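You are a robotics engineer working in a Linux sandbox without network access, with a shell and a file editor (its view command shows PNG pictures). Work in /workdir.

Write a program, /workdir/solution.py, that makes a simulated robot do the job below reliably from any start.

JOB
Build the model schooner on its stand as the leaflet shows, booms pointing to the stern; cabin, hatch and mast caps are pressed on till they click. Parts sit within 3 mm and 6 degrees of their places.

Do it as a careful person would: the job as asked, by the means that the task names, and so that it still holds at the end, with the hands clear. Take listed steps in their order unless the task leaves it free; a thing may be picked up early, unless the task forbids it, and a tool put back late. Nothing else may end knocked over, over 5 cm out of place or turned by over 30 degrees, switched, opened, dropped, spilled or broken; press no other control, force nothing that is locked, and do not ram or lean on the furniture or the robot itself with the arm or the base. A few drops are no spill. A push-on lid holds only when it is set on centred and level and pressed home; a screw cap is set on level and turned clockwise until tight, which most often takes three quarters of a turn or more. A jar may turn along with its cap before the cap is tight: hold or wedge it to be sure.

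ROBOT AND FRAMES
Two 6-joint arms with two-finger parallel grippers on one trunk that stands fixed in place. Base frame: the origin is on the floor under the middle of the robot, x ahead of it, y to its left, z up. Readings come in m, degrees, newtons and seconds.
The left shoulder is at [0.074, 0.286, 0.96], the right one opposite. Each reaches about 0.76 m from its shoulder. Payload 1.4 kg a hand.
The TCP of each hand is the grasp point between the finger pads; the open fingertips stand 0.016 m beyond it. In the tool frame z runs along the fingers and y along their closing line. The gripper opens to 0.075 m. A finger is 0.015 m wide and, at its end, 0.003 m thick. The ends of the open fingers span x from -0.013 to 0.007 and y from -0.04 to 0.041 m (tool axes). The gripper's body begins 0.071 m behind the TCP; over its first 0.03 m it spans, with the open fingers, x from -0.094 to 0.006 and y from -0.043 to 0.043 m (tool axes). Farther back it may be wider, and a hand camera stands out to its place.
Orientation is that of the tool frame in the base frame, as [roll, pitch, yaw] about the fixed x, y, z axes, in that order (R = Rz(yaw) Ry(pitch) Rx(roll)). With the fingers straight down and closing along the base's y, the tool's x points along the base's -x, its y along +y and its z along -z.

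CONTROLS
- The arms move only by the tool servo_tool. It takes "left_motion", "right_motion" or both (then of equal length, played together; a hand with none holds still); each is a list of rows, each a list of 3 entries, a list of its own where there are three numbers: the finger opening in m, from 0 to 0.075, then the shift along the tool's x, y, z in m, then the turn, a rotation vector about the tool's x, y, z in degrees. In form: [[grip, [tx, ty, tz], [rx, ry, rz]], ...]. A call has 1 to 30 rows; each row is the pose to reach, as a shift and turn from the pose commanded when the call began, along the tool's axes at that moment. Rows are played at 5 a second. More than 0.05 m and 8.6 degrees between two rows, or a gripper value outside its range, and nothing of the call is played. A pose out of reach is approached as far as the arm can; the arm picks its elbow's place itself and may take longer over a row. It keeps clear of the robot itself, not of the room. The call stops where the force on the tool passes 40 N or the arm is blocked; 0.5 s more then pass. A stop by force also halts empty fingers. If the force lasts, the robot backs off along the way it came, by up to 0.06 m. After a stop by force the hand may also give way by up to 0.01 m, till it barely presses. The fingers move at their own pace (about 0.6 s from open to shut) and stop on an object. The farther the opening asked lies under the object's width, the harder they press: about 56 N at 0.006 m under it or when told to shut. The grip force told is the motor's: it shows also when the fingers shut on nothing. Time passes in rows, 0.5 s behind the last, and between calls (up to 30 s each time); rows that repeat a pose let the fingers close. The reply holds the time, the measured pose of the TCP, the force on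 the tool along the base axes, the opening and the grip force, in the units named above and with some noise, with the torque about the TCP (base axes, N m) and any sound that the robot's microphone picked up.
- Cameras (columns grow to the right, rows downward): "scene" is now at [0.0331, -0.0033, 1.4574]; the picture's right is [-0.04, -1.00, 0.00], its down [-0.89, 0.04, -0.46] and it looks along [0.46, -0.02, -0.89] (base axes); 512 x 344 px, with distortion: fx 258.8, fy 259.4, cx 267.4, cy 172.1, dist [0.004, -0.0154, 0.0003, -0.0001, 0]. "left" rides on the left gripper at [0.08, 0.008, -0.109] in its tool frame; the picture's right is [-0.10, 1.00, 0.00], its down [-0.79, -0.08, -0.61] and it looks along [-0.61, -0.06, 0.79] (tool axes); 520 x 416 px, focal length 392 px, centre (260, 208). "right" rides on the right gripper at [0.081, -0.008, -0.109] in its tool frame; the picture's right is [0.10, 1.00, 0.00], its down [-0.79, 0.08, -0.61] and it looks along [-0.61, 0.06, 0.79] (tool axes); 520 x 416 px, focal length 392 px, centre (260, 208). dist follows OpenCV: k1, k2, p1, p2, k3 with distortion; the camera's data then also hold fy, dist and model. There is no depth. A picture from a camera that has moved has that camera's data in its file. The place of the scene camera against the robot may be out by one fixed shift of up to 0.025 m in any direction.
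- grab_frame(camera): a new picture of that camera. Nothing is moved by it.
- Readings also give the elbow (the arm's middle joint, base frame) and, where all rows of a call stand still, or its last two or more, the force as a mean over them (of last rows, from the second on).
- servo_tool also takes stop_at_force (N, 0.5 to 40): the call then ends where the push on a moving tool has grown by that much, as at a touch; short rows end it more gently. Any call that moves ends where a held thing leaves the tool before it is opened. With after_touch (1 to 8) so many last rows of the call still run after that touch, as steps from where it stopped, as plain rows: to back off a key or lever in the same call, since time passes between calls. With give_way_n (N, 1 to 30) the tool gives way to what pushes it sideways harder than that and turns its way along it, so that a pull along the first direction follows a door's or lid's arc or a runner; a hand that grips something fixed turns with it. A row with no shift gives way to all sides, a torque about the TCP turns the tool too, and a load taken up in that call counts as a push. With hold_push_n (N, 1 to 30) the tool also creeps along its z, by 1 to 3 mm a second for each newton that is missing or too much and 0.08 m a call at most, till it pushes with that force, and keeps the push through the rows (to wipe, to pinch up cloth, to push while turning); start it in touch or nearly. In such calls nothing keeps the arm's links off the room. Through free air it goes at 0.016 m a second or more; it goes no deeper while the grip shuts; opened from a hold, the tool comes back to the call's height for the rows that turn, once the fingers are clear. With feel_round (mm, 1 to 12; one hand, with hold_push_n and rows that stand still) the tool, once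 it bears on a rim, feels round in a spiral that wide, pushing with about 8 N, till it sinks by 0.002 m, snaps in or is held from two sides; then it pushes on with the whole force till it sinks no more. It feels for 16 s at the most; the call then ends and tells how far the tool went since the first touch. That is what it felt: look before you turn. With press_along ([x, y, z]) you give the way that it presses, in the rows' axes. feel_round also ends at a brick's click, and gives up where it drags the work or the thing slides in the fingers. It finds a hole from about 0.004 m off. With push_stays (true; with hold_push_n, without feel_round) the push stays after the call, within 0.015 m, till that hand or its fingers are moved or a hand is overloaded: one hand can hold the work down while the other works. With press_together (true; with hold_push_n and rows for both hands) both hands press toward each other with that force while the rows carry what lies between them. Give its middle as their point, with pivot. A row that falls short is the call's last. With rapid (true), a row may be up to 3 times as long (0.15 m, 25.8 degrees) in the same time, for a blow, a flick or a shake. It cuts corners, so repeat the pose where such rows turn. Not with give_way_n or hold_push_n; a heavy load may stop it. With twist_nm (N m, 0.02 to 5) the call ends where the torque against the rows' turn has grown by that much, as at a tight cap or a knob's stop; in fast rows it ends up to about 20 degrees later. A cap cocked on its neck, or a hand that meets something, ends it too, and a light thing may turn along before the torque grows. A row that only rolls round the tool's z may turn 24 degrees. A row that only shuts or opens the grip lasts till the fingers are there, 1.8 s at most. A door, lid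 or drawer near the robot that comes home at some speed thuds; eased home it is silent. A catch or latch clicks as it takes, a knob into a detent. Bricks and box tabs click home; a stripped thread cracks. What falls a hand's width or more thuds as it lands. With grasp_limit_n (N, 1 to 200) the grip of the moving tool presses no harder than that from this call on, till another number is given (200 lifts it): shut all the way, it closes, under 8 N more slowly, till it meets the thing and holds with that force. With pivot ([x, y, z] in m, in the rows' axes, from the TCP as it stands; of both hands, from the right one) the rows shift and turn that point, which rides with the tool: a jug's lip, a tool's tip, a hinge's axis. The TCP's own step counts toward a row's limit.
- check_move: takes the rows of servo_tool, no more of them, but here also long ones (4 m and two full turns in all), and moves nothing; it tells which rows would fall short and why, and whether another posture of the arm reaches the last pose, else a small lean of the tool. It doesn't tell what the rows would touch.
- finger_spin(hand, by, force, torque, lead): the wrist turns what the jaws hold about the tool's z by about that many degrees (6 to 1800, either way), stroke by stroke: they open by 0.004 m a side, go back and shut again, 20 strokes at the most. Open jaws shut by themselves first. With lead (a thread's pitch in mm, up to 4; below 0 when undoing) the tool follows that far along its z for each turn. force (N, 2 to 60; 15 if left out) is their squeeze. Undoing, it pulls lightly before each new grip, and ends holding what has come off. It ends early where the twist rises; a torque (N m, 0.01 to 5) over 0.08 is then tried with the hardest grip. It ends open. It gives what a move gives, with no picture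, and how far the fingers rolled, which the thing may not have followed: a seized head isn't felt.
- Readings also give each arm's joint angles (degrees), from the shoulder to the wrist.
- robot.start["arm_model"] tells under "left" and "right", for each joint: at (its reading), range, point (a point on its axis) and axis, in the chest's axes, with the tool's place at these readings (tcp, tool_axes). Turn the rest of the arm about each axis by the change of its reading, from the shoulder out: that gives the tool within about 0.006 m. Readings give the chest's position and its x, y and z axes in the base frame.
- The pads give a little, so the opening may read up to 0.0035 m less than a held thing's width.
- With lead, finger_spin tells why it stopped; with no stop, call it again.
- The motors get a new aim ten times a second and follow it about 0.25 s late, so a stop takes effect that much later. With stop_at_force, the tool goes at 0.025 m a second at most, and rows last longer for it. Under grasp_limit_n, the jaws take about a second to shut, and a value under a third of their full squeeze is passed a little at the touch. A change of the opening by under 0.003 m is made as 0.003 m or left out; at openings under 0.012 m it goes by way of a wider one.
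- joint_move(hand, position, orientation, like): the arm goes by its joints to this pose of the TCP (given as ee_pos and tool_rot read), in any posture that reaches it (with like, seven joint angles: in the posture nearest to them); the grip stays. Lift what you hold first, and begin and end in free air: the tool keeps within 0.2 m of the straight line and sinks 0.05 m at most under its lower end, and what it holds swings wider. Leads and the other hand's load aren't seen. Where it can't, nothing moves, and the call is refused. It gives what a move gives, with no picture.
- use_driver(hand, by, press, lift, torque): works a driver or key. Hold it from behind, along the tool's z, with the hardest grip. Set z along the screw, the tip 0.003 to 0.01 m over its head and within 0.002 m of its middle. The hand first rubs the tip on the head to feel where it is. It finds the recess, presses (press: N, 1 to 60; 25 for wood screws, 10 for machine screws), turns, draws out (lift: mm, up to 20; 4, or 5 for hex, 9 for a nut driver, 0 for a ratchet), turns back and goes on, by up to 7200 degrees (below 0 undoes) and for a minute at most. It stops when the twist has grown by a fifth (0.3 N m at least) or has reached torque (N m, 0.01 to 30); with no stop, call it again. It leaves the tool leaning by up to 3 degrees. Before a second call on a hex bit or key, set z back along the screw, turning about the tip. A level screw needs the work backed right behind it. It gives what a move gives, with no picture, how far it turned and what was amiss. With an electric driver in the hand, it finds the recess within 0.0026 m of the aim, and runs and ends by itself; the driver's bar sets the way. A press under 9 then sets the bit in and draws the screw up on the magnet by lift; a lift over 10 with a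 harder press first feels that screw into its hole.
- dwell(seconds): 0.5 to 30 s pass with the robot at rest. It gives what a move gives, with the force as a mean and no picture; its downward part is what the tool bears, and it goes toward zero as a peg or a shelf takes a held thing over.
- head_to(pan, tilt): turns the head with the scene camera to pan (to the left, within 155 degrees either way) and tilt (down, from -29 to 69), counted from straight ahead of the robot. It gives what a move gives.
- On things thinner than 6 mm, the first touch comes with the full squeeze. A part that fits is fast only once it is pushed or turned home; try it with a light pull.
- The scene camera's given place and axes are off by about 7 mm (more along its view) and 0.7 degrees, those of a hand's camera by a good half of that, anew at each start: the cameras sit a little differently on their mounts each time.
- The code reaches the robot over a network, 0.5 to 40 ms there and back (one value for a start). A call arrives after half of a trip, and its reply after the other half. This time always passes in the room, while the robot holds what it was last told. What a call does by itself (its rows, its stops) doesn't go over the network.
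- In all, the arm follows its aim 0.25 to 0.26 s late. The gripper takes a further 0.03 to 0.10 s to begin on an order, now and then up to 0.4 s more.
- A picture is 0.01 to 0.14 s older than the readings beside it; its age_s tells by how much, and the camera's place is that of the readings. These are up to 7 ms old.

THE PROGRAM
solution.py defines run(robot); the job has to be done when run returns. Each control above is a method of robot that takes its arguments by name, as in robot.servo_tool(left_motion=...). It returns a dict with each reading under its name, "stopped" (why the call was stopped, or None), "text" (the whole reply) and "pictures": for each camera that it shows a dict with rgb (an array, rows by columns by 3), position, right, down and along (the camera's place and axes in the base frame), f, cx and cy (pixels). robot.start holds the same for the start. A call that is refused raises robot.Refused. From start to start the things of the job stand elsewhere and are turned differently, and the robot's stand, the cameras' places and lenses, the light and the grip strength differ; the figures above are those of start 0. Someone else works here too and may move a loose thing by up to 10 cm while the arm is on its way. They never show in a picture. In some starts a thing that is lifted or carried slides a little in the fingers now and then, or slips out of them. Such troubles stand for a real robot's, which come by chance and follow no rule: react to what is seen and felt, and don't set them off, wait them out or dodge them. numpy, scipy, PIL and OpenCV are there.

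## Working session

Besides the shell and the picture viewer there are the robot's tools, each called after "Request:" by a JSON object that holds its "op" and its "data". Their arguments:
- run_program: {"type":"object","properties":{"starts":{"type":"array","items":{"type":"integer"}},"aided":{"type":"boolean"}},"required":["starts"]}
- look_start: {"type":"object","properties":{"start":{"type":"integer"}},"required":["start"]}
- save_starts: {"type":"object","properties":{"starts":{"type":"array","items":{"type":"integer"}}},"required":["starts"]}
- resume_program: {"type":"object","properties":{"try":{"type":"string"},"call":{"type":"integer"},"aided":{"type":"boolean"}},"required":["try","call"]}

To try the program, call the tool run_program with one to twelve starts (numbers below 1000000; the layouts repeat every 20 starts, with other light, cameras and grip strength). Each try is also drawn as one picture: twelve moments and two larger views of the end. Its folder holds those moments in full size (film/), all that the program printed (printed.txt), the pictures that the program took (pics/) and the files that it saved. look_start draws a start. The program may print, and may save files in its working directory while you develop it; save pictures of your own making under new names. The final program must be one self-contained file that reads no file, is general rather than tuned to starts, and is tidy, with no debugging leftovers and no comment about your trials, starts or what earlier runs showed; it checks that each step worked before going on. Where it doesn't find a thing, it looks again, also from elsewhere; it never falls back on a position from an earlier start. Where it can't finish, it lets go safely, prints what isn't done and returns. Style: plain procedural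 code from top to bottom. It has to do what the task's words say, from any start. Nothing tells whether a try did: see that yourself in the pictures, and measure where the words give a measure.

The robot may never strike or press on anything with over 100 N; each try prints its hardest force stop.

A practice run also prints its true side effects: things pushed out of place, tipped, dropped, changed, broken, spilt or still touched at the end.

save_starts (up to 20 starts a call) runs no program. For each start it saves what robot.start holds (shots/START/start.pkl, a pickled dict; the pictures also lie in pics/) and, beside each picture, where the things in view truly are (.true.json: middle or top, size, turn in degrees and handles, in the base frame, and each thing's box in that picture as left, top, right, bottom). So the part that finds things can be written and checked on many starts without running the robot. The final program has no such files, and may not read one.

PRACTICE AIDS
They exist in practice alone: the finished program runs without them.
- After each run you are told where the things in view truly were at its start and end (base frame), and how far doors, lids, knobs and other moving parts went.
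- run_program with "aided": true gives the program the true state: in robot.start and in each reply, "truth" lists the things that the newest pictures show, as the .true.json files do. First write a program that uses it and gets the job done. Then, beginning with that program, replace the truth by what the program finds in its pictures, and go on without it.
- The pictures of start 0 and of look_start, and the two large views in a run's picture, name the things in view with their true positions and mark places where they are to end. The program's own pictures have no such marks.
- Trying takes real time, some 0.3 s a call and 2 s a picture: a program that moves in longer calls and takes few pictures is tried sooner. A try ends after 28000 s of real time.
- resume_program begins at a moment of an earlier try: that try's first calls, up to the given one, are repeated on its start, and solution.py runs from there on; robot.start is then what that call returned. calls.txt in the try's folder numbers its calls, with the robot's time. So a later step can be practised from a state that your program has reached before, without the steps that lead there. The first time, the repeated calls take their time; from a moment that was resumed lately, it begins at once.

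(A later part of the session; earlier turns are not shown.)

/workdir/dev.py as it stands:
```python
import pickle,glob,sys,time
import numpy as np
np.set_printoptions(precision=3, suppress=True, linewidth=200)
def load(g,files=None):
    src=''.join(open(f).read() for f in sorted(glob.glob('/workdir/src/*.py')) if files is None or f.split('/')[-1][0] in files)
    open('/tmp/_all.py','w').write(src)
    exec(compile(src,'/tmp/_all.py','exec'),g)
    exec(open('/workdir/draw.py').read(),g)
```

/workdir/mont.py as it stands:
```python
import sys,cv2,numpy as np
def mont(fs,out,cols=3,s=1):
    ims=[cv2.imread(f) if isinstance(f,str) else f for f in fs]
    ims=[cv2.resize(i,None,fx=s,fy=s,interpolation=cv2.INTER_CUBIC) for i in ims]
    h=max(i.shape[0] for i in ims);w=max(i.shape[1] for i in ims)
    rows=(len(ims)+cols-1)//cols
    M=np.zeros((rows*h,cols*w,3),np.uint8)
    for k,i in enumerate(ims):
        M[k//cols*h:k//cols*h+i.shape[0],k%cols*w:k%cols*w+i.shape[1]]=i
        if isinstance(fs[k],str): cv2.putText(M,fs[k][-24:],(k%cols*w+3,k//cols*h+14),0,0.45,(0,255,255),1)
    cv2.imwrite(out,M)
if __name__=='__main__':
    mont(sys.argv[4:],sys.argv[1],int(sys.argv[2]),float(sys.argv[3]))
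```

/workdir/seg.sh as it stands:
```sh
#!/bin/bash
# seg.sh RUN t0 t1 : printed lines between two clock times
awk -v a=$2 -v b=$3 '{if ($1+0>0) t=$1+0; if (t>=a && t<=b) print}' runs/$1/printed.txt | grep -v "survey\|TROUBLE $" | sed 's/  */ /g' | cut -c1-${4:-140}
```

```bash
cd /workdir && ./seg.sh 019_start221 330 640 130 | head -150
```

```text
 332 inspect helm [ 329.1 -293.4 747.6] #46 #47 helm 0.50/0.77/24 helm 0.48/0.72/17
 332 THINGS missing [] off ('stand', array([ 3, -3, 0])) ('blue p', array([ 7, -1, 0])) ('yellow', array([ 7, -2, 0])) ('deck', ar
 332 site [487.3 -63.7] -83 4.2
 332 stand right legs 1 value 3.3 width 5.5 tilt 15 to [487.3 -63.7 740. ]
 341 slipped stand None 0.5 0.88 [ 3.3 3.2 0. -0.1 0.1 0.5]
 341 #48 hover stand 0.56/0.88/185 s16 n5 err [-1 -6 0]
 344 #49 hover stand 0.55/0.87/174 s17 n4 err [-1 -6 0]
 348 grip miss [-0.6 0.8 -0.7]
 349 width 5.3 of 5.5 moved [ 1.1 -0.7 0.2]
 350 #50 lifted stand 0.56/0.86/154 s2 n4 err [-2 -7 -1]
 359 #51 over stand 0.60/0.86/154 s2 n5 err [ 4 -3 -1]
 363 put [-1.7 -1.8 0.3 0. 0.5 -0.1]
 368 #52 put down stand 0.61/0.92/172 s3 n6 err [ 5 -3 0]
 368 burden cabin
 368 cabin right legs 1 value 3.2 width 33.5 tilt 1 to [ 327.4 -449.5 764. ]
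 376 #53 hover cabin 0.61/0.96/99 s2 n6
 379 #54 hover cabin 0.62/0.96/99 s2 n5
 382 grip miss [-0.2 -0.7 -0.1]
 384 width 32.9 of 33.5 moved [-0.7 0.2 -0.4]
 386 #55 lifted cabin 0.70/0.98/79 s2 n3
 390 #56 over cabin 0.71/0.99/79 s1 n7
 396 put [-0.8 -0.5 0.5 -0.2 0.2 0.2]
 400 #57 put down cabin 0.65/1.00/99 s2 n6
 400 keel right legs 1 value 3.7 width 26.1 tilt 13 to [484.8 -66.5 767.2]
 404 #58 hover keel 0.28/0.64/81 s4 n4 err [12 21 0]
 407 #59 hover keel 0.30/0.66/80 s2 n4 err [12 21 0]
 410 grip miss [2.4 1.9 1.1]
 412 grip miss [ 1.7 0.7 -0. ]
 415 grip miss [-0.2 -0.4 0.7]
 417 width 24.2 of 26.1 moved [ 0.2 0.5 -0.7]
 418 slipped keel None 0.5 0.66 [ 6.1 0.9 4.7 -0.6 -6.2 0.9]
 418 #60 lifted keel 0.31/0.66/69 s7 n3 err [13 26 5]
 422 #61 over keel 0.35/0.70/69 s1 stand 0.63/0.92/76 s18 n6 err [ 1 25 0]
 430 #62 left keel 0.32/0.49/22 s18 stand 0.48/0.64/196 s23 n16 bad hatch small err [ 4 27 2]
 430 seen [ 0.8 -2.4 4.4 0.9 -4.3 5. ]
 434 slipped None ARM 0.44 0.71 [-0. 0. -0. -0. 0. -0.]
 434 slipped keel None 0.27 0.77 [-3.2 0.6 -8.1 -4.1 9. -0.8]
 434 #63 left keel 0.62/0.77/44 s11 stand 0.42/0.69/220 s4 n12 err [ 5 24 -5]
 434 seen [-1.6 -3.1 12.6 -0.7 -6.6 2.1]
 437 run in 0.4 6.4
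 437 #64 left keel 0.43/0.61/54 s35 stand 0.41/0.67/220 s2 n12 err [ 5 24 -1]
 437 #65 right keel BAD 0.21/0.56/66 s24 stand 0.55/0.87/73 s4 n6 err [ 5 24 -1]
 437 seen [-2.8 5.5 8.4 -2.8 5.6 9.3]
 440 run in 0.2 8.4
 440 #66 left keel 0.39/0.59/52 s2 stand 0.43/0.70/220 s1 n12 err [ 6 23 -1]
 440 #67 right keel BAD 0.16/0.49/68 s1 stand 0.63/0.92/75 s1 n6 err [ 6 23 -1]
 440 seen [-0.5 0.7 7.6 -0.5 1.1 7.8]
 443 run in 1.4 7.0
 446 run in 0.3 8.0
 446 #68 left keel 0.43/0.60/52 s1 stand 0.40/0.67/220 s1 n12 err [ 5 24 -1]
 446 #69 right keel BAD 0.16/0.50/68 s2 stand 0.62/0.91/74 s1 n6 err [ 5 24 -1]
 446 seen [-0.3 0.4 7.7 -0.3 0.5 7.8]
 449 peck 0 0 [ 0.8 -0.6 0.2 0.8 -0.4 0.2]
 451 peck 0 2.5 [ 0.2 -1. -0.7 0.2 -0.9 -0.3]
 451 #70 left keel 0.36/0.58/47 s13 stand 0.43/0.69/215 s0 n12 err [ 5 23 0]
 451 #71 right keel BAD 0.14/0.48/68 s3 stand 0.66/0.94/74 s0 n6 err [ 5 23 0]
 451 seen [0.4 0.3 0.6 0.4 0.5 1. ]
 456 run in 0.4 5.7
 459 peck 1 0 [-0.4 0.6 1.2 -0.4 0.7 1.4]
 461 peck 1 2.5 [-0.7 0.5 0.4 -0.7 0.5 0.6]
 461 slipped keel None 0.58 0.67 [-0.6 -0.1 -0.5 -0.2 -1.3 -0.4]
 461 #72 left keel 0.46/0.67/49 s1 stand 0.41/0.68/219 s1 n12 err [ 6 21 -1]
 461 #73 right keel BAD 0.14/0.48/69 s0 stand 0.62/0.91/75 s1 n6 err [ 6 21 -1]
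 461 seen [-2.8 1.3 0.6 -2.8 0.7 2.5]
 465 run in 0.7 5.9
 468 run in 0.8 4.8
 471 peck 2 0 [ 0.2 -0.8 1.3 0.2 -1.2 1.6]
 473 peck 2 2.5 [-0.1 -0.9 0.6 -0.1 -1.5 0.8]
 473 #74 left keel 0.40/0.61/48 s9 stand 0.43/0.70/219 s0 n12 err [ 5 23 -1]
 473 #75 right keel BAD 0.14/0.48/69 s3 stand 0.66/0.95/75 s0 n6 err [ 5 23 -1]
 473 seen [ 0.8 0.4 1.3 0.8 -0. 2.2]
 477 run in 0.4 4.3
 480 peck 3 0 [1.3 1.3 2. 1.3 1.4 1.8]
 482 peck 3 2.5 [0.9 1.2 1.4 0.9 1.3 1.4]
 482 #76 left keel 0.39/0.58/46 s4 stand 0.40/0.67/219 s0 n12 err [ 6 22 -1]
 482 #77 right keel BAD 0.14/0.47/70 s2 stand 0.63/0.92/76 s0 n6 err [ 6 22 -1]
 482 seen [0.8 1.8 1. 0.8 1.9 1.2]
 495 slipped stand None 0.83 0.94 [ 1.3 1.9 0. 0. -0. -0.5]
 495 #78 left keel 0.52/0.78/55 s23 stand 0.67/0.94/132 s6 n9 err [ 6 23 -2]
 495 seen [ 2.6 -1.6 6.7 2.6 -1.9 5.7]
 502 slipped stand None 0.92 1.07 [-10. -5.4 -0. 0.1 0. -7.6]
 502 #79 left keel BAD 0.43/0.50/24 s2 stand 0.78/1.07/64 s11 n14 bad cap err [ 5 21 -2]
 502 seen [-2.8 11.8 6.3 -2.2 2.6 5.3]
 506 run in 1.1 6.7
 508 run in 1.9 7.8
 508 slipped stand None 0.39 1.04 [11. 2.7 0. 0. -0. 7.3]
 508 #80 left keel 0.27/0.51/28 s23 stand 0.78/1.07/64 s1 n16 bad small err [ 8 19 -2]
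 508 #81 right keel BAD 0.14/0.48/69 s6 stand 0.74/1.04/80 s10 n6 err [ 8 19 -2]
 508 seen [ -3.9 -10.7 8.4 -3.3 -2.2 9. ]
 511 run in 1.0 4.9
 514 run in 0.8 5.5
 514 slipped stand None 0.98 1.09 [-10.8 -2.6 0. -0. 0.1 -7.5]
 514 slipped stand None 0.34 0.96 [11.5 3.1 0. 0. -0. 7.4]
 514 #82 left keel BAD 0.38/0.44/22 s2 stand 0.80/1.09/64 s10 n15 err [ 5 18 -2]
 514 #83 right keel BAD 0.15/0.49/70 s4 stand 0.68/0.96/75 s10 n6 err [ 5 18 -2]
 514 seen [-0.2 -1.2 5.7 -0.2 -1. 5.6]
 517 run in 0.6 5.3
 517 slipped stand None 0.96 1.09 [-10.8 -2.9 0. 0. 0.1 -7.5]
 517 slipped stand None 0.36 0.92 [11.1 2.3 0. 0. -0. 7.3]
 517 #84 left keel BAD 0.43/0.44/22 s1 stand 0.80/1.09/64 s10 n15 err [ 4 18 -3]
 517 #85 right keel BAD 0.16/0.50/69 s3 stand 0.63/0.92/76 s9 n6 err [ 4 18 -3]
 517 seen [-0.2 0.6 4.8 -0.2 0.8 4.8]
 520 peck 4 0 [0.1 1.1 2.2 0.1 0.9 2.6]
 523 peck 4 2.5 [0.1 1.6 1.5 0.1 1.3 1.6]
 523 #86 left keel BAD 0.54/0.56/18 s4 stand 0.67/0.93/90 s6 n15 err [ 5 18 -2]
 523 #87 right keel BAD 0.14/0.49/70 s2 stand 0.64/0.93/75 s1 n6 err [ 5 18 -2]
 523 seen [0.2 2.2 1.7 0.2 2.2 1.8]
 528 run in 1.2 4.8
 530 run in 1.4 6.9
 533 run in 0.7 6.5
 535 run in 0.4 5.6
 538 peck 5 0 [ 0.6 -0.1 2.1 0.6 0.8 2.3]
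 540 peck 5 2.5 [0.4 0.1 1.7 0.4 0.5 2. ]
 540 slipped stand None 0.93 1.05 [-10. -2.6 0. -0. 0. -7.6]
 540 slipped stand None 0.36 0.93 [ 9.8 2.3 0. -0. -0. 7.3]
 540 #88 left keel BAD 0.43/0.48/20 s3 stand 0.77/1.05/64 s10 n15 err [ 5 18 -2]
 540 #89 right keel BAD 0.13/0.48/69 s2 stand 0.65/0.93/76 s8 n6 err [ 5 18 -2]
 540 seen [-0.1 0.8 1.7 -0.1 1.1 1.9]
 545 run in 0.8 6.7
 547 run in 0.9 7.3
 550 peck 6 0 [0.1 1.7 2.5 0.1 1.3 2.7]
 553 peck 6 2.5 [-0.4 1.7 1.7 -0.4 1. 2.2]
 553 slipped stand None 0.94 1.07 [-10. -2.7 0. -0. 0. -7.5]
 553 slipped stand None 0.37 0.95 [10. 2.6 0. 0. 0. 7.4]
 553 #90 left keel BAD 0.39/0.35/23 s3 stand 0.79/1.07/64 s10 n15 err [ 5 18 -1]
 553 #91 right keel BAD 0.16/0.51/70 s3 stand 0.66/0.95/75 s9 n6 err [ 5 18 -1]
 553 seen [-0.7 2.1 1.5 -0.7 1.5 1.8]
 558 run in 0.7 4.4
 560 run in 2.3 5.7
 562 run in 0.6 6.9
 565 run in 0.8 5.5
 568 peck 7 0 [-1. -1.2 2.4 -1. -1.8 2.8]
 570 peck 7 2.5 [-1.5 -1.4 1.7 -1.5 -1.9 1.9]
 570 slipped stand None 0.96 1.07 [-10.1 -2.5 0. 0. 0. -7.6]
 570 slipped stand None 0.5 0.93 [ 9.7 2.5 0. 0. -0. 7.3]
 570 #92 left keel BAD 0.44/0.55/20 s2 stand 0.79/1.07/64 s10 n15 err [ 5 18 -1]
 570 #93 right keel BAD 0.15/0.49/70 s5 stand 0.64/0.93/75 s8 n6 err [ 5 18 -1]
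 570 seen [-1.8 -0.6 1.5 -1.8 -1.1 1.8]
 579 #94 left keel 0.49/0.74/46 s4 stand 0.68/0.95/116 s9 n13 err [ 4 22 0]
 579 seen [ 2.8 -0.7 5. 2.8 0.9 4.3]
 584 #95 left keel 0.57/0.86/83 s3 stand 0.56/0.83/204 s4 n3 err [ 4 22 0]
 584 seen [ 2.9 -0.2 5.2 2.9 1.6 4.7]
 586 run in 1.0 6.3
 589 run in 1.1 4.5
 589 #96 left keel 0.51/0.82/92 s1 stand 0.58/0.85/204 s1 n4 err [ 3 19 0]
 589 #97 right keel BAD 0.21/0.55/66 s7 stand 0.67/0.94/74 s4 n6 err [ 3 19 0]
 589 seen [-1.7 -1.6 4.3 -1.7 -2.1 3.9]
 592 run in 1.8 5.2
 594 run in 0.7 5.5
 594 #98 left keel 0.53/0.84/90 s0 stand 0.57/0.84/204 s1 n4 err [ 3 19 0]
```

```bash
cd /workdir && grep -n "keel" runs/019_start221/printed.txt | sed 's/  */ /g' | cut -c1-170 | head -12; grep -n "Trouble\|inspect\|put down\|hover keel" runs/019_start221/printed.txt | sed 's/  */ /g' | cut -c1-150 | sed -n 12,60p; python shv.py 1 3 019_start221 58 59 95 >/dev/null; cat shv.py
```

```text
38: 144 inspect keel [ 705. -538. 740.1] #22 #23 keel 0.03/0.03/-35 keel 0.03/0.03/-37
39: 154 inspect keel [ 627.3 -315. 740. ] #24 #25 keel 0.16/0.15/-20 keel 0.15/0.15/-21
41: 163 inspect keel [ 682.9 -520.7 740. ] #26 #27 keel 0.11/0.11/-26 keel 0.06/0.05/-28
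42: 182 inspect keel [ 272.4 -156.1 740. ] #28 #29 keel 0.34/0.61/18 keel 0.33/0.60/17
53: 332 THINGS missing [] off ('stand', array([ 3, -3, 0])) ('blue p', array([ 7, -1, 0])) ('yellow', array([ 7, -2, 0])) ('deck', array([ 6, -1, 0])) ('white ', array([ 
75: 400 keel right legs 1 value 3.7 width 26.1 tilt 13 to [484.8 -66.5 767.2]
76: 404 #58 hover keel 0.28/0.64/81 s4 n4 err [12 21 0]
77: 407 #59 hover keel 0.30/0.66/80 s2 n4 err [12 21 0]
82: 418 slipped keel None 0.5 0.66 [ 6.1 0.9 4.7 -0.6 -6.2 0.9]
83: 418 #60 lifted keel 0.31/0.66/69 s7 n3 err [13 26 5]
84: 422 #61 over keel 0.35/0.70/69 s1 stand 0.63/0.92/76 s18 n6 err [ 1 25 0]
85: 430 #62 left keel 0.32/0.49/22 s18 stand 0.48/0.64/196 s23 n16 bad hatch small err [ 4 27 2]
51: 315 inspect cask [ 283.3 -314. 747.5] #44 #45 cask 0.43/0.67/13 cask 0.30/0.51/6
52: 332 inspect helm [ 329.1 -293.4 747.6] #46 #47 helm 0.50/0.77/24 helm 0.48/0.72/17
64: 368 #52 put down stand 0.61/0.92/172 s3 n6 err [ 5 -3 0]
74: 400 #57 put down cabin 0.65/1.00/99 s2 n6
76: 404 #58 hover keel 0.28/0.64/81 s4 n4 err [12 21 0]
77: 407 #59 hover keel 0.30/0.66/80 s2 n4 err [12 21 0]
233: 654 #109 put down keel 0.31/0.67/81 s2 n4 err [ 9 20 0]
234:Trouble: the keel doesn't go in as it is held
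237: 656 #110 hover keel 0.30/0.66/81 s1 n5 err [ 9 20 0]
238: 658 #111 hover keel 0.28/0.64/80 s1 n4 err [ 9 20 0]
378:Trouble: the keel doesn't go there as it is held
384: 892 #160 put down keel BAD 0.24/0.60/81 s0 n2 err [18 37 0]
385:Trouble: the keel hasn't got to its place
390: 906 #162 hover keel 0.30/0.66/81 s2 n5 err [12 21 0]
391: 909 #163 hover keel 0.27/0.63/80 s4 n5 bad deck err [12 20 0]
508:1121 #205 put down keel 0.30/0.67/84 s5 n2 err [ 0 23 0]
509:Trouble: the keel doesn't go in as it is held
512:1129 #206 hover keel 0.32/0.67/81 s6 n3 err [-1 23 0]
514:1132 #207 hover keel 0.33/0.69/81 s8 n3 err [ 0 20 0]
649:1376 #253 put down keel 0.40/0.75/80 s1 n1 err [ 7 -18 0]
650:Trouble: the keel doesn't go in as it is held
654:1392 #255 hover keel 0.33/0.67/83 s1 n1 err [ 7 -18 0]
655:1395 #256 hover keel 0.33/0.69/83 s0 n1 err [ 7 -18 0]
791:1630 #302 put down keel 0.36/0.72/83 s1 n2 err [ 12 -18 0]
792:Trouble: the keel doesn't go in as it is held
795:1631 #303 hover keel 0.36/0.71/83 s1 n2 err [ 12 -18 0]
796:1634 #304 hover keel 0.35/0.71/82 s1 n2 err [ 12 -18 0]
934:1877 #350 put down keel 0.35/0.69/89 s0 n1 err [ 12 -19 0]
935:Trouble: the keel doesn't go in as it is held
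938:1878 #351 hover keel 0.33/0.68/84 s1 n1 err [ 12 -19 0]
939:1881 #352 hover keel 0.33/0.68/84 s0 n1 err [ 12 -20 0]
1094:2131 #404 put down keel BAD 0.28/0.61/90 s2 n1 err [ 14 -18 0]
1095:Trouble: the keel doesn't go in as it is held
1099:2147 #406 hover keel 0.29/0.64/86 s1 n1 err [ 14 -18 0]
1100:2150 #407 hover keel 0.33/0.67/85 s1 n1 err [ 14 -18 0]
1236:2390 #453 put down keel 0.35/0.70/83 s1 n2 err [ 9 -17 0]
1237:Trouble: the keel doesn't go in as it is held
1240:2392 #454 hover keel 0.34/0.69/83 s1 n2 err [ 9 -17 0]
1241:2395 #455 hover keel 0.37/0.72/83 s1 n1 err [ 9 -17 0]
1379:2645 #501 put down keel BAD 0.21/0.42/89 s2 n3 err [ 5 -17 -46]
1380:Trouble: the keel doesn't go in as it is held
1388:2697 inspect keel [ 318. -103.3 740.3] #508 #509 keel 0.62/0.98/60 keel 0.37/0.72/28
1391:2699 #510 hover keel 0.59/0.94/81 s2 n3 err [ 8 4 -1]
1392:2702 #511 hover keel 0.60/0.95/80 s1 n3 err [ 8 4 -1]
1469:2845 #542 put down yellow 0.87/0.97/77 s1 n4 err [6 4 0]
1470:Trouble: there is no way to move the white plank
1477:Trouble: there is no way to move the white plank
1490:2908 #549 put down white 0.80/1.11/86 s0 n8 err [7 2 0]
1720:3428 #642 put down helm 0.48/0.75/66 s2 n2 err [6 2 0]
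"""shv.py RUN scale cols n[:half] ...  -> v/a.png (overlay of the believed state on logged pictures)"""
import dev;dev.load(globals());from dev import *
from mont import mont
def shot_view(s):
    v=make_view(dict(rgb=s['rgb'] if s['rgb'].ndim==3 else cv2.imdecode(s['rgb'],1),f=s['focal'],cx=s['centre'][0]+.5,cy=s['centre'][1]+.5,position=s['pose'][:3,3],right=s['pose'][:3,0],down=s['pose'][:3,1],along=s['pose'][:3,2]))
    v.own=[]
    for h,(base,q,w) in s['arms'].items():
        b=arm_bodies(Record(parent=Record(local=base),name=h,q=q,width=w));v.own+=b[:3] if h==s['hand'] else b
    return v
def draw(s,scale,half=None,bare=False):
    v=shot_view(s);T=[(SHAPES[n],p,m) for n,p,m in s['things']];main=[t for t in T if t[2]] or T[:1]
    crop=None
    if half: c=np.clip(project(v,carry(main[0][1],main[0][0].centre*(.3 if main[0][0].radius>.04 else 1))),half,v.size-half);crop=(c[0]-half,c[1]-half,c[0]+half,c[1]+half)
    im=overlay(v,[],scale,crop,flip=False);x0,y0=(int(crop[0]),int(crop[1])) if crop else (0,0)
    for t in ([] if bare else T):
        v.blockers=v.own+[u[:2] for u in T if u is not t]
        for p in (visible_edges(t[0],t[1],v).pixels-(x0,y0)+.5)*scale-.5: cv2.circle(im,(int(p[0]*8),int(p[1]*8)),7,(0,255,0) if t[2] else (255,0,255),-1,cv2.LINE_AA,3)
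    if s['hand']!='scene': im=np.ascontiguousarray(im[::-1,::-1])
    cv2.putText(im,'%d %s %s'%(s['n'],s['what'],s['thing']),(3,12),0,.42,(0,255,255),1);return im
if __name__=='__main__':
    ims=[];scale=float(sys.argv[1]);cols=int(sys.argv[2])
    for a in sys.argv[3:]:
        if '_start' in a: S={s['n']:s for s in pickle.load(open('runs/'+a+'/shots.pkl','rb'))};continue
        n,*h=a.rstrip('b').split(':');ims.append(draw(S[int(n)],scale,int(h[0]) if h else None,a.endswith('b')))
    mont(ims,'v/a.png',cols)
```

View /workdir/v/a.png

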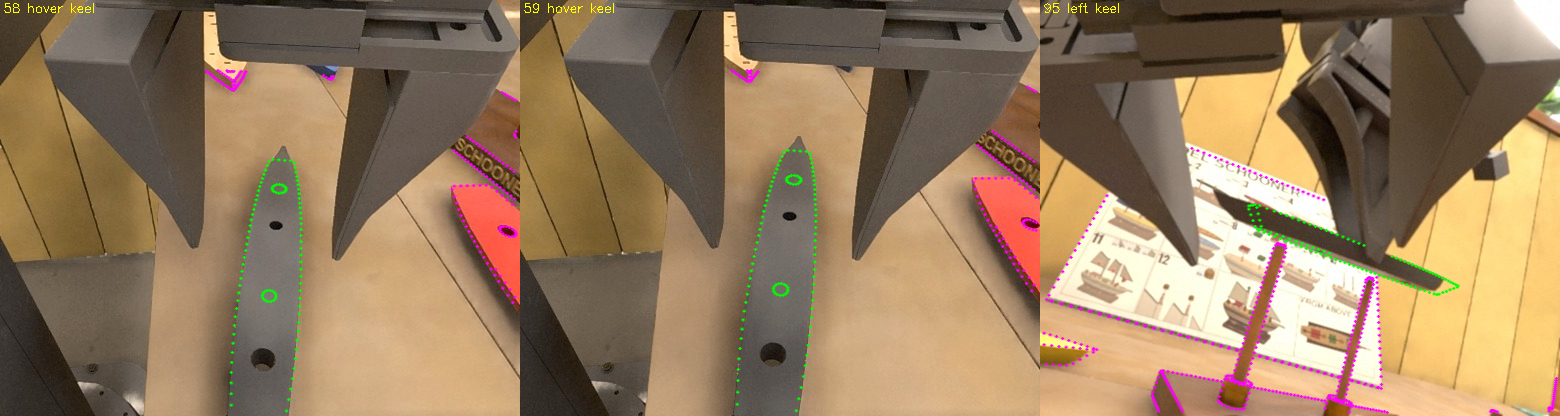

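```bash
cd /workdir && cat t92.py; sed -n '/^def fit_shape/,/^def rate/p;/^def rate/,$p' src/d_vision.py
```

```text
"""for put down / hover / confirm shots of small parts: merit of believed pose vs. best other rest"""
from st import *
from shv import shot_view
TRUE = {'model cask':'cask','model bowsprit':'bowsprit','model cabin':'cabin','cargo hatch':'hatch','model mast':'mast','large gaff sail':'large gaff','small gaff sail':'small gaff','jib sail':'jib','model helm':'helm','mast cap':'cap'}
for d in sorted(glob.glob('runs/%s*'%sys.argv[1])):
    try: S=pickle.load(open(d+'/shots.pkl','rb'));L={e['pic']:e['reply'].get('truth') for e in pickle.load(open(d+'/log.pkl','rb')) if e['call']=='grab_frame'}
    except Exception: continue
    for s in S:
        if s['what'] in sys.argv[2:] and s['thing'] not in BIG:
            v=shot_view(s);v.camera=1;world.head=None
            world.things=[Record(name=n,shape=SHAPES[n],local=p,parent=None) for n,p,m in s['things'] if not m]
            n,p=[(n,p) for n,p,m in s['things'] if m][0];sh=SHAPES[n];v.blockers=v.own+placed(world.things)
            f=rate(fit_shape(sh,p,v,spread((3,3,1),(.7,.7,6)),(3,2,2)),sh,v);t0=time.time()
            F=[g for g in sightings(v,n,carry(p,sh.centre),0.015)]
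            tr=min((t for t in L[s['n']] if TRUE.get(t['name'])==n),key=lambda t:norm(t['centre']-carry(p,sh.centre)),default={})
            print(d[-3:],s['n'],s['what'],n,'own %.2f %.0f (n%.0f)'%(f.score,f.merit,f.count),*['other %.2f %.0f'%(g.score,g.merit) for g in F[:1]],'tilt',round(np.degrees(np.arccos(p[2,2]))),tr.get('tilt'),'%.1fs'%(time.time()-t0),'<<<' if F and F[0].merit>1.15*max(f.merit,0)+4 else '')
def fit_shape(shape, guess, view, doubt, reaches=(6, 3, 2), start=None):
    """The pose near the guess that lays the shape's edges on those in the view."""
    pose = guess if start is None else start
    prior = np.linalg.inv(doubt)
    fit = Record(pose=pose, support=0.0, count=0.0, information=np.zeros((6, 6)), pull=np.zeros(6))
    for reach in reaches:
        edges = visible_edges(shape, pose, view)
        if edges.weights.sum() < 2:
            break
        places, strengths = edge_candidates(view, edges, reach)
        points, rows = shape.points[edges.index], np.arange(len(places))
        for width in np.maximum(reach * np.array([0.6, 0.4, 0.3, 0.22]), 0.7):
            gaps = places - dots(project(view, carry(pose, points)) - edges.pixels, edges.normals)[:, None]
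            votes = strengths / (1 + (gaps / width) ** 2) ** 2
            pick = votes.argmax(1)
            weights = votes[rows, pick] * edges.weights
            fit.count, fit.support = edges.weights.sum(), weights.sum() / edges.weights.sum()
            weights *= 6 / (1 + weights.sum() / 30)
            slopes = edge_slopes(view, pose, points, edges.normals)
            fit.information, fit.pull = slopes.T @ (slopes * weights[:, None]), slopes.T @ (weights * gaps[rows, pick])
            step = np.linalg.solve(fit.information + prior, fit.pull + prior @ step_between(pose, guess))
            fit.pull -= fit.information @ step
            fit.pose = pose = nudged(pose, step)
    return fit


def edge_field(image, blur):
    """For each pixel how strongly an edge runs in which direction, as three layers."""
    image = cv2.GaussianBlur(image, (0, 0), 0.7 * blur)
    dx, dy = (cv2.Sobel(image, -1, *order, scale=blur / 4) for order in ((1, 0), (0, 1)))
    field = np.array([dots(dx, dx), dots(dx, dy), dots(dy, dy)])
    return field / (field[0] + field[2] + 3 * (image @ GREY + 15))


def windows(layers, reach):
    """The square round each pixel of each layer."""
    padded = np.pad(layers, ((0, 0), (reach, reach), (reach, reach)))
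    return np.moveaxis(np.lib.stride_tricks.sliding_window_view(padded, (2 * reach + 1,) * 2, axis=(1, 2)), 0, 2)


def edge_scores(squares, edges):
    """How much edge is found under these edge points, for each shift of them."""
    (u, v), (a, b) = edges.pixels.round().astype(int).T, edges.normals.T
    return np.tensordot(np.float32([a * a - 0.3, 2 * a * b, b * b - 0.3] * edges.weights).T, squares[v, u], 2)


def peak_of(scores):
    return np.array(np.unravel_index(scores.argmax(), scores.shape)[::-1])


def shift_scores(view, edges, reach):
    """How much of these edges is found in the view, for each shift of them up to that many pixels."""
    blur = max(1, round(reach / 16))
    if blur not in view.fields:
        view.fields[blur] = windows(edge_field(view.image, blur), 16 * blur + 8)
    middle = slice(16 * blur + 8 - reach, 16 * blur + 9 + reach)
    return edge_scores(view.fields[blur][..., middle, middle], edges) / (edges.weights.sum() + 4)


PALETTE = {  # logarithms of red over green, of green over blue and of the brightness; how much the saturation varies
    "black": (0.05, 0.05, 4.5, 0), "red": (0.8, 0.11, 4.74, 0.2), "white": (0.05, 0.09, 5.35, 0),
    "yellow": (0.19, 1.15, 4.96, 0.2), "blue": (-0.28, -0.42, 4.7, 0.25), "green": (-0.42, 0.52, 4.76, 0.2),
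    "pale wood": (0.23, 0.46, 4.97, 0.05), "wood": (0.44, 0.55, 4.6, 0.15), "dark wood": (0.41, 0.31, 4.2, 0.15),
    "brass": (0.35, 0.95, 4.7, 0.22), "cloth": (0.07, 0.14, 5.25, 0), "table": (0.22, 0.3, 4.73, 0.05)}


def likeness(pixels, colour):
    """How well these pixels go with a colour in any light, from 0 to 1."""
    red, green, blue = np.moveaxis(np.log(pixels + 12), -1, 0)
    *mean, varies = PALETTE[colour]
    ways = np.array([(0.05, 0.08, -0.42), (varies * mean[0], varies * mean[1], 0)])
    off = np.stack([red - green, green - blue, (red + green + blue) / 3], -1) - mean - 0.5 * ways[0]
    return np.exp(-dots(off @ np.linalg.inv(np.diag([0.06, 0.07, 0.2]) ** 2 + ways.T @ ways), off) / 2)


def colour_share(pixels, colour):
    """How sure it is that these pixels have that colour and don't show the table or the tray; sunlight may bleach any colour."""
    own = likeness(pixels, colour)
    share = own / (own + 0.02 + sum(likeness(pixels, other) for other in ("table", "pale wood") if other != colour))
    return np.float32(np.maximum(share, (0.5 + 0.1 * (pixels[..., 1] > 240)) * (pixels[..., 0] > 241)))


def visible_skin(shape, pose, view):
    """The pixels of surface points that the view shows, and their colours."""
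    eye = carry(inverse(pose), view.pose[:3, 3])
    rays = eye - shape.skin[:, :3]
    facing = dots(rays, shape.skin[:, 3:6]) / lengths(rays)
    skin = shape.skin[facing > 0.15 + 0.7 * (np.arange(len(rays)) * 0.618 % 1)]
    skin = skin[in_sight(view, carry(pose, skin[:, :3])) & ~hidden_by(shape, skin[:, :3], eye, -0.15 * MM)]
    return project(view, carry(pose, skin[:, :3])), np.array([solid.colour for solid in shape.solids])[skin[:, 6].astype(int)]


def rate(fit, shape, view):
def rate(fit, shape, view):
    """Gives a fit a score for how well its edges and colours suit the view, and a merit for how much of it they explain."""
    pixels, colours = visible_skin(shape, fit.pose, view)
    coloured = sum(colour_share(pixels_at(view.image, pixels[colours == colour][None]), colour).sum() for colour in set(colours))
    fit.score = fit.support * fit.count / (fit.count + 4) + 0.4 * coloured / max(len(pixels), 1)
    fit.merit = (fit.support - 0.25) * fit.count + 0.3 * (coloured - 0.4 * len(pixels))
    return fit
```

```bash
cd /workdir && grep -n "Trouble\|FITTED" runs/019_start228/printed.txt | sed 's/  */ /g' | cut -c1-100 | sed -n 9,40p; grep "bowspr" runs/019_start228/printed.txt | sed 's/  */ /g' | cut -c1-150 | grep -v "left bow\|right bow\|THINGS" | head -40
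```

```text
447:1292 FITTED hatch
481:1362 FITTED helm
628:Trouble: the bowsprit doesn't go in as it is held
662:1763 FITTED bowsprit
667:Trouble: the mast isn't where it was
682:Trouble: there is no way to move the cask
731:1978 FITTED port cask
761:2038 FITTED starboard cask
793:2107 FITTED main mast
818:2163 FITTED foremast
857:2238 FITTED large gaff
891:Trouble: out of the right arm's reach
930:Trouble: the small gaff hasn't got to its place
962:Trouble: the small gaff hasn't got to its place
1001:Trouble: the small gaff hasn't got to its place
1056:2686 FITTED small gaff
1100:2763 FITTED jib
1148:2836 FITTED main cap
1194:2909 FITTED fore cap
1212:2971 FITTED large gaff
1229:3034 FITTED bowsprit
 247 inspect bowsprit [342.6 2.5 746. ] #32 #33 bowsprit 0.50/0.77/29 bowsprit 0.39/0.72/24
 390 #53 survey n8 bad bowspr
 524 #76 hover keel 0.61/0.94/68 s4 n6 bad bowspr err [ 0 -2 0]
 526 #77 hover keel 0.58/0.90/67 s1 n7 bad bowspr cabin err [ 0 -2 0]
 532 #78 lifted keel 0.52/0.82/57 s1 n7 bad bowspr err [-1 -2 0]
 554 #83 left keel 0.47/0.80/57 s3 stand 0.90/1.17/42 s2 n11 bad bowspr err [-1 -8 0]
 556 #85 left keel 0.47/0.81/57 s1 stand 0.90/1.17/37 s1 n11 bad bowspr err [-1 -7 1]
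 562 #87 left keel 0.46/0.80/56 s3 stand 0.86/1.14/42 s2 n10 bad bowspr err [-1 -8 1]
 638 #100 right helm 0.41/0.66/52 s1 tray 0.84/1.16/74 s1 n11 bad bowspr err [-4 -4 -1]
 674 #104 lifted red pl 0.67/0.94/65 s1 n3 bad bowspr err [-3 -4 1]
 692 #107 hover red pl 0.69/1.03/69 s14 n11 bad bowspr err [-2 -4 0]
 695 #108 hover red pl 0.65/1.00/76 s2 n10 bad bowspr err [-2 -4 0]
 701 #109 lifted red pl 0.60/0.95/65 s3 n10 bad bowspr err [-2 -3 1]
 705 #110 over red pl 0.63/0.95/65 s0 stand unseen n8 bad bowspr err [-1 -4 -1]
 720 #114 left red pl 0.60/0.93/65 s2 stand unseen n10 bad bowspr cabin err [-1 -5 0]
 725 #116 left red pl 0.61/0.93/65 s1 stand unseen n9 bad bowspr err [-2 -5 1]
 734 #118 left red pl 0.61/0.93/64 s1 stand unseen n9 bad bowspr err [-2 -5 1]
 743 #120 left red pl 0.61/0.93/64 s2 stand 0.88/1.04/19 s4 n9 bad bowspr err [-2 -5 1]
 754 #122 check red pl 0.78/1.11/51 s2 stand 0.78/1.08/139 s8 n10 bad bowspr err [-3 -6 0]
 766 slipped bowsprit None 0.23 0.75 [ 6.5 -13. -0. 0.1 -0. 6.5]
 766 #123 confirm bowspr 0.42/0.75/151 s5 n2 err [-4 -6 2]
 789 #126 lifted white 0.74/1.07/71 s2 n7 bad bowspr tray err [ 3 -4 0]
 793 #127 over white 0.71/1.05/71 s0 stand unseen n9 bad bowspr err [-2 -4 1]
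 809 #131 left white 0.71/1.05/71 s4 stand unseen n7 bad bowspr err [-2 -4 1]
 814 #133 left white 0.71/1.06/71 s2 stand unseen n7 bad bowspr err [-2 -5 1]
 817 #135 left white 0.71/1.05/71 s1 stand unseen n7 bad bowspr err [-1 -5 1]
 827 #137 check white 0.90/1.22/58 s7 stand 0.81/1.11/101 s4 n11 bad bowspr err [-2 -6 0]
 840 slipped bowsprit None 0.43 0.79 [ 1.1 2.2 0. 0. -0. -7.8]
 840 #138 confirm bowspr 0.46/0.79/144 s2 n11 err [-6 -5 2]
 867 #142 over yellow 0.66/0.92/73 s1 stand unseen n7 bad bowspr err [-1 -8 -1]
 883 #146 left yellow 0.65/0.90/73 s4 stand unseen n7 bad bowspr err [-2 -6 0]
 886 #148 left yellow 0.64/0.90/73 s2 stand unseen n7 bad bowspr err [-2 -7 0]
 892 #150 left yellow 0.65/0.90/73 s1 stand unseen n7 bad bowspr err [-2 -7 0]
 906 #154 check yellow 0.92/1.23/66 s3 stand 0.74/0.96/46 s3 n11 bad bowspr large err [-3 -7 0]
 976 #163 over blue p 0.59/0.91/92 s0 stand unseen n7 bad bowspr err [-2 -6 0]
 993 #167 left blue p 0.60/0.91/92 s1 stand unseen n7 bad bowspr err [-2 -5 0]
 998 #169 left blue p 0.57/0.89/92 s0 stand unseen n7 bad bowspr err [-2 -6 1]
1010 #173 check blue p 0.77/1.11/82 s5 stand 0.64/0.86/25 s1 n12 bad bowspr err [-3 -6 0]
1113 #190 over deck 0.58/0.85/118 s0 stand unseen n7 bad bowspr err [-2 -6 -1]
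1134 #196 left deck 0.60/0.88/118 s0 stand unseen n7 bad bowspr err [-2 -6 1]
```

```bash
cd /workdir && ./seg.sh 019_start228 1362 1440 120 | head -44; echo ...; ./seg.sh 019_start228 1630 1900 130 | grep -v "run in\|seen\|grip miss\|peck" | head -70; python shv.py 2 4 019_start228 32:100 33:100 123:100 138:100 >/dev/null
```

```text
1362 #243 check helm 0.40/0.69/38 s2 deck 0.50/0.80/41 s1 n9 err [-1 -6 -1]
1362 slipped helm None 0.69 0.82 [-0.2 -0.1 0.3 1.1 -1.2 -0. ]
1362 #244 check helm 0.58/0.82/51 s4 deck 0.73/0.99/76 s1 n8 bad red pl err [-1 -7 -1]
1362 seat helm [-0.1 0.3 0.3 -0.7 -1.4 -0.8] true [-1.2 -6.2 -0.7] yaw 0 tilt 0
1362 FITTED helm
1362 bowsprit left legs 3 value 26.0 width 9.9 tilt 5 to [275.6 401.8 745.7]
1375 #245 hover bowspr 0.42/0.75/120 s12 n5 err [-5 -5 2]
1378 #246 hover bowspr 0.46/0.78/123 s7 n5 err [-5 -5 2]
1381 grip miss [-1.5 1.3 -1.4]
1384 grip miss [ 0.5 -0.4 0.1]
1385 width 8.8 of 9.9 moved [ 1.8 -5.1 -0.9]
1386 #247 lifted bowspr 0.40/0.61/78 s2 n5 err [-4 -4 1]
1393 #248 over bowspr 0.43/0.63/79 s1 n1 err [ 2 -4 1]
1398 put [-0.9 0.3 2. -0.2 0.3 0. ]
1402 #249 put down bowspr 0.50/0.83/123 s1 n1 err [ 2 -5 0]
1402 bowsprit left legs 2 lean value 19.4 width 68.0 tilt 38 to [ 310.9 -131.5 767. ]
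1409 slipped bowsprit None 0.7 0.81 [ 0.2 -0.7 -0. -0.1 0.3 2.4]
1409 #250 hover bowspr 0.47/0.81/144 s0 n1 err [ 1 -6 0]
1412 #251 hover bowspr 0.52/0.86/124 s4 n1 err [ 1 -6 0]
1415 grip miss [-1.3 1.3 -0.7]
1418 grip miss [-0.9 0.5 -1.2]
1420 grip miss [-0.9 0.1 -1.3]
1421 width 66.6 of 68.0 moved [1.7 0.1 0.9]
1423 #252 lifted bowspr 0.49/0.83/116 s2 n1 err [ 3 -6 1]
1429 #253 over bowspr 0.53/0.59/114 s8 tray 0.65/0.94/107 s7 n6 err [-7 -3 0]
1437 #254 right bowspr 0.42/0.72/136 s4 tray 0.72/1.07/89 s2 n14 err [-6 -3 -1]
1437 seen [1.2 1. 7. ]
...
1632 #288 right bowspr 0.51/0.84/123 s5 tray 0.91/1.23/88 s0 n12 err [-6 -4 0]
1632 #289 left bowspr 0.51/0.60/107 s3 tray 0.65/0.93/81 s2 n5 err [-6 -4 0]
1642 #290 right bowspr 0.51/0.84/123 s3 tray 0.90/1.23/87 s0 n11 err [-6 -4 0]
1642 #291 left bowspr 0.58/0.67/104 s2 tray 0.64/0.93/83 s3 n5 err [-6 -4 0]
1652 #292 right bowspr 0.49/0.81/123 s3 tray 0.91/1.24/88 s0 n12 err [-6 -4 0]
1652 #293 left bowspr 0.52/0.60/104 s2 tray 0.55/0.83/85 s2 n5 err [-6 -4 0]
1654 bowsprit left legs 1 value 6.4 width 68.0 tilt 57 to [309.9 333.2 745.7]
1665 #294 over bowspr 0.53/0.86/114 s3 n1 err [ 0 -6 -1]
1670 put [ 1.1 0.8 0.8 0.5 -0.3 0.1]
1674 #295 put down bowspr 0.56/0.90/124 s4 n1 err [ 0 -6 1]
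Trouble: the bowsprit doesn't go in as it is held
1701 inspect bowsprit [357.9 333.2 745.1] #298 #299 bowsprit 0.72/1.05/89 bowsprit 0.61/0.94/76
1701 THINGS missing [] off ('stand', array([-3, -6, 0])) ('mast', array([-6, -7, 0])) ('mast', array([-6, -7, 0])) ('jib', array([
1701 bowsprit left legs 1 lean value 11.7 width 68.0 tilt 30 to [560.9 -23.1 840.3]
1711 #300 hover bowspr 0.81/1.16/121 s3 n1 err [ 0 -6 0]
1713 #301 hover bowspr 0.68/1.03/119 s1 n1 err [ 0 -6 0]
1721 width 66.6 of 68.0 moved [0.4 0.8 0.8]
1722 #302 lifted bowspr 0.70/1.05/105 s2 n1 err [ 1 -6 0]
1730 #303 over bowspr 0.71/0.94/107 s15 deck 0.73/0.92/52 s9 n4 err [-6 -7 0]
1741 #304 right bowspr 0.67/0.88/39 s1 deck 0.67/0.97/92 s1 n15 err [-5 -7 0]
1746 #305 right bowspr 0.59/0.77/42 s2 deck 0.67/0.99/90 s1 n15 err [-5 -8 0]
1746 #306 left bowspr 0.73/1.02/116 s3 deck 0.69/0.90/50 s1 n4 err [-5 -8 0]
1750 #307 right bowspr 0.58/0.79/41 s2 deck 0.68/0.97/92 s1 n15 err [-4 -8 0]
1750 #308 left bowspr 0.69/0.98/108 s2 deck 0.78/0.97/58 s1 n4 err [-4 -8 0]
1757 #309 right bowspr 0.34/0.60/13 s2 deck 0.65/0.93/57 s12 n14 bad keel err [-4 -8 -1]
1757 #310 left bowspr 0.65/0.94/95 s1 deck 0.70/0.88/48 s9 n5 bad white err [-4 -8 -1]
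1759 down 0 [-0.1 0.9 -0.5]
1763 #311 check bowspr 0.68/0.99/89 s1 deck 0.71/0.97/72 s0 n15 err [-5 -8 0]
1763 #312 check bowspr 0.62/0.94/131 s6 deck 0.50/0.74/57 s4 n2 err [-5 -8 0]
1763 seat bowsprit [-0. -0. 0.1 -0.4 -0.5 1. ] true [-5. -7.8 0.3] yaw 0 tilt 0
1763 FITTED bowsprit
1763 room cask 5.5 ['mast'] None
1763 mast left legs 1 value 8.6 width 7.5 tilt 77 to [256.9 242.7 747. ]
Trouble: the mast isn't where it was
1798 hard way 0.005 22
1808 #315 confirm mast 0.92/1.26/134 s0 n18 err [-6 -7 0]
1808 room cask 5.4 ['mast'] None
1808 mast left legs 1 value 8.6 width 7.5 tilt 92 to [314.6 186.1 747. ]
1846 width 6.5 of 7.5 moved [ 0.2 -0.5 0.9]
1849 #318 lifted mast 0.69/0.61/26 s1 n2 err [-7 -7 1]
1861 #319 over mast 0.71/1.01/55 s12 n1 err [ 0 -2 -5]
1867 put [ 0.5 0.8 2.6 0.2 -0.1 -0.2]
1871 slipped mast None 0.5 0.92 [-4.7 8.3 -0. -0.1 0.1 -2. ]
1871 #320 put down mast 0.57/0.92/78 s6 n1 err [-3 -7 0]
Trouble: there is no way to move the cask
1871 cask right legs 2 value 9.3 width 13.7 tilt 5 to [ 367.2 -170. 764. ]
1884 slipped cask None 0.75 0.86 [-0.6 0.6 -0. 0.2 0.2 -1.1]
1884 #321 hover cask 0.65/0.86/26 s1 n4 err [-6 -7 0]
1886 #322 hover cask 0.67/0.86/25 s0 n4 err [-6 -7 0]
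1890 width 11.9 of 13.7 moved [0. 0.3 0.9]
1892 #323 lifted cask 0.77/0.80/26 s2 n4 err [-7 -7 0]
1899 #324 over cask 0.79/0.91/27 s1 tray 0.69/1.02/60 s1 n5 err [-6 -3 -1]
```

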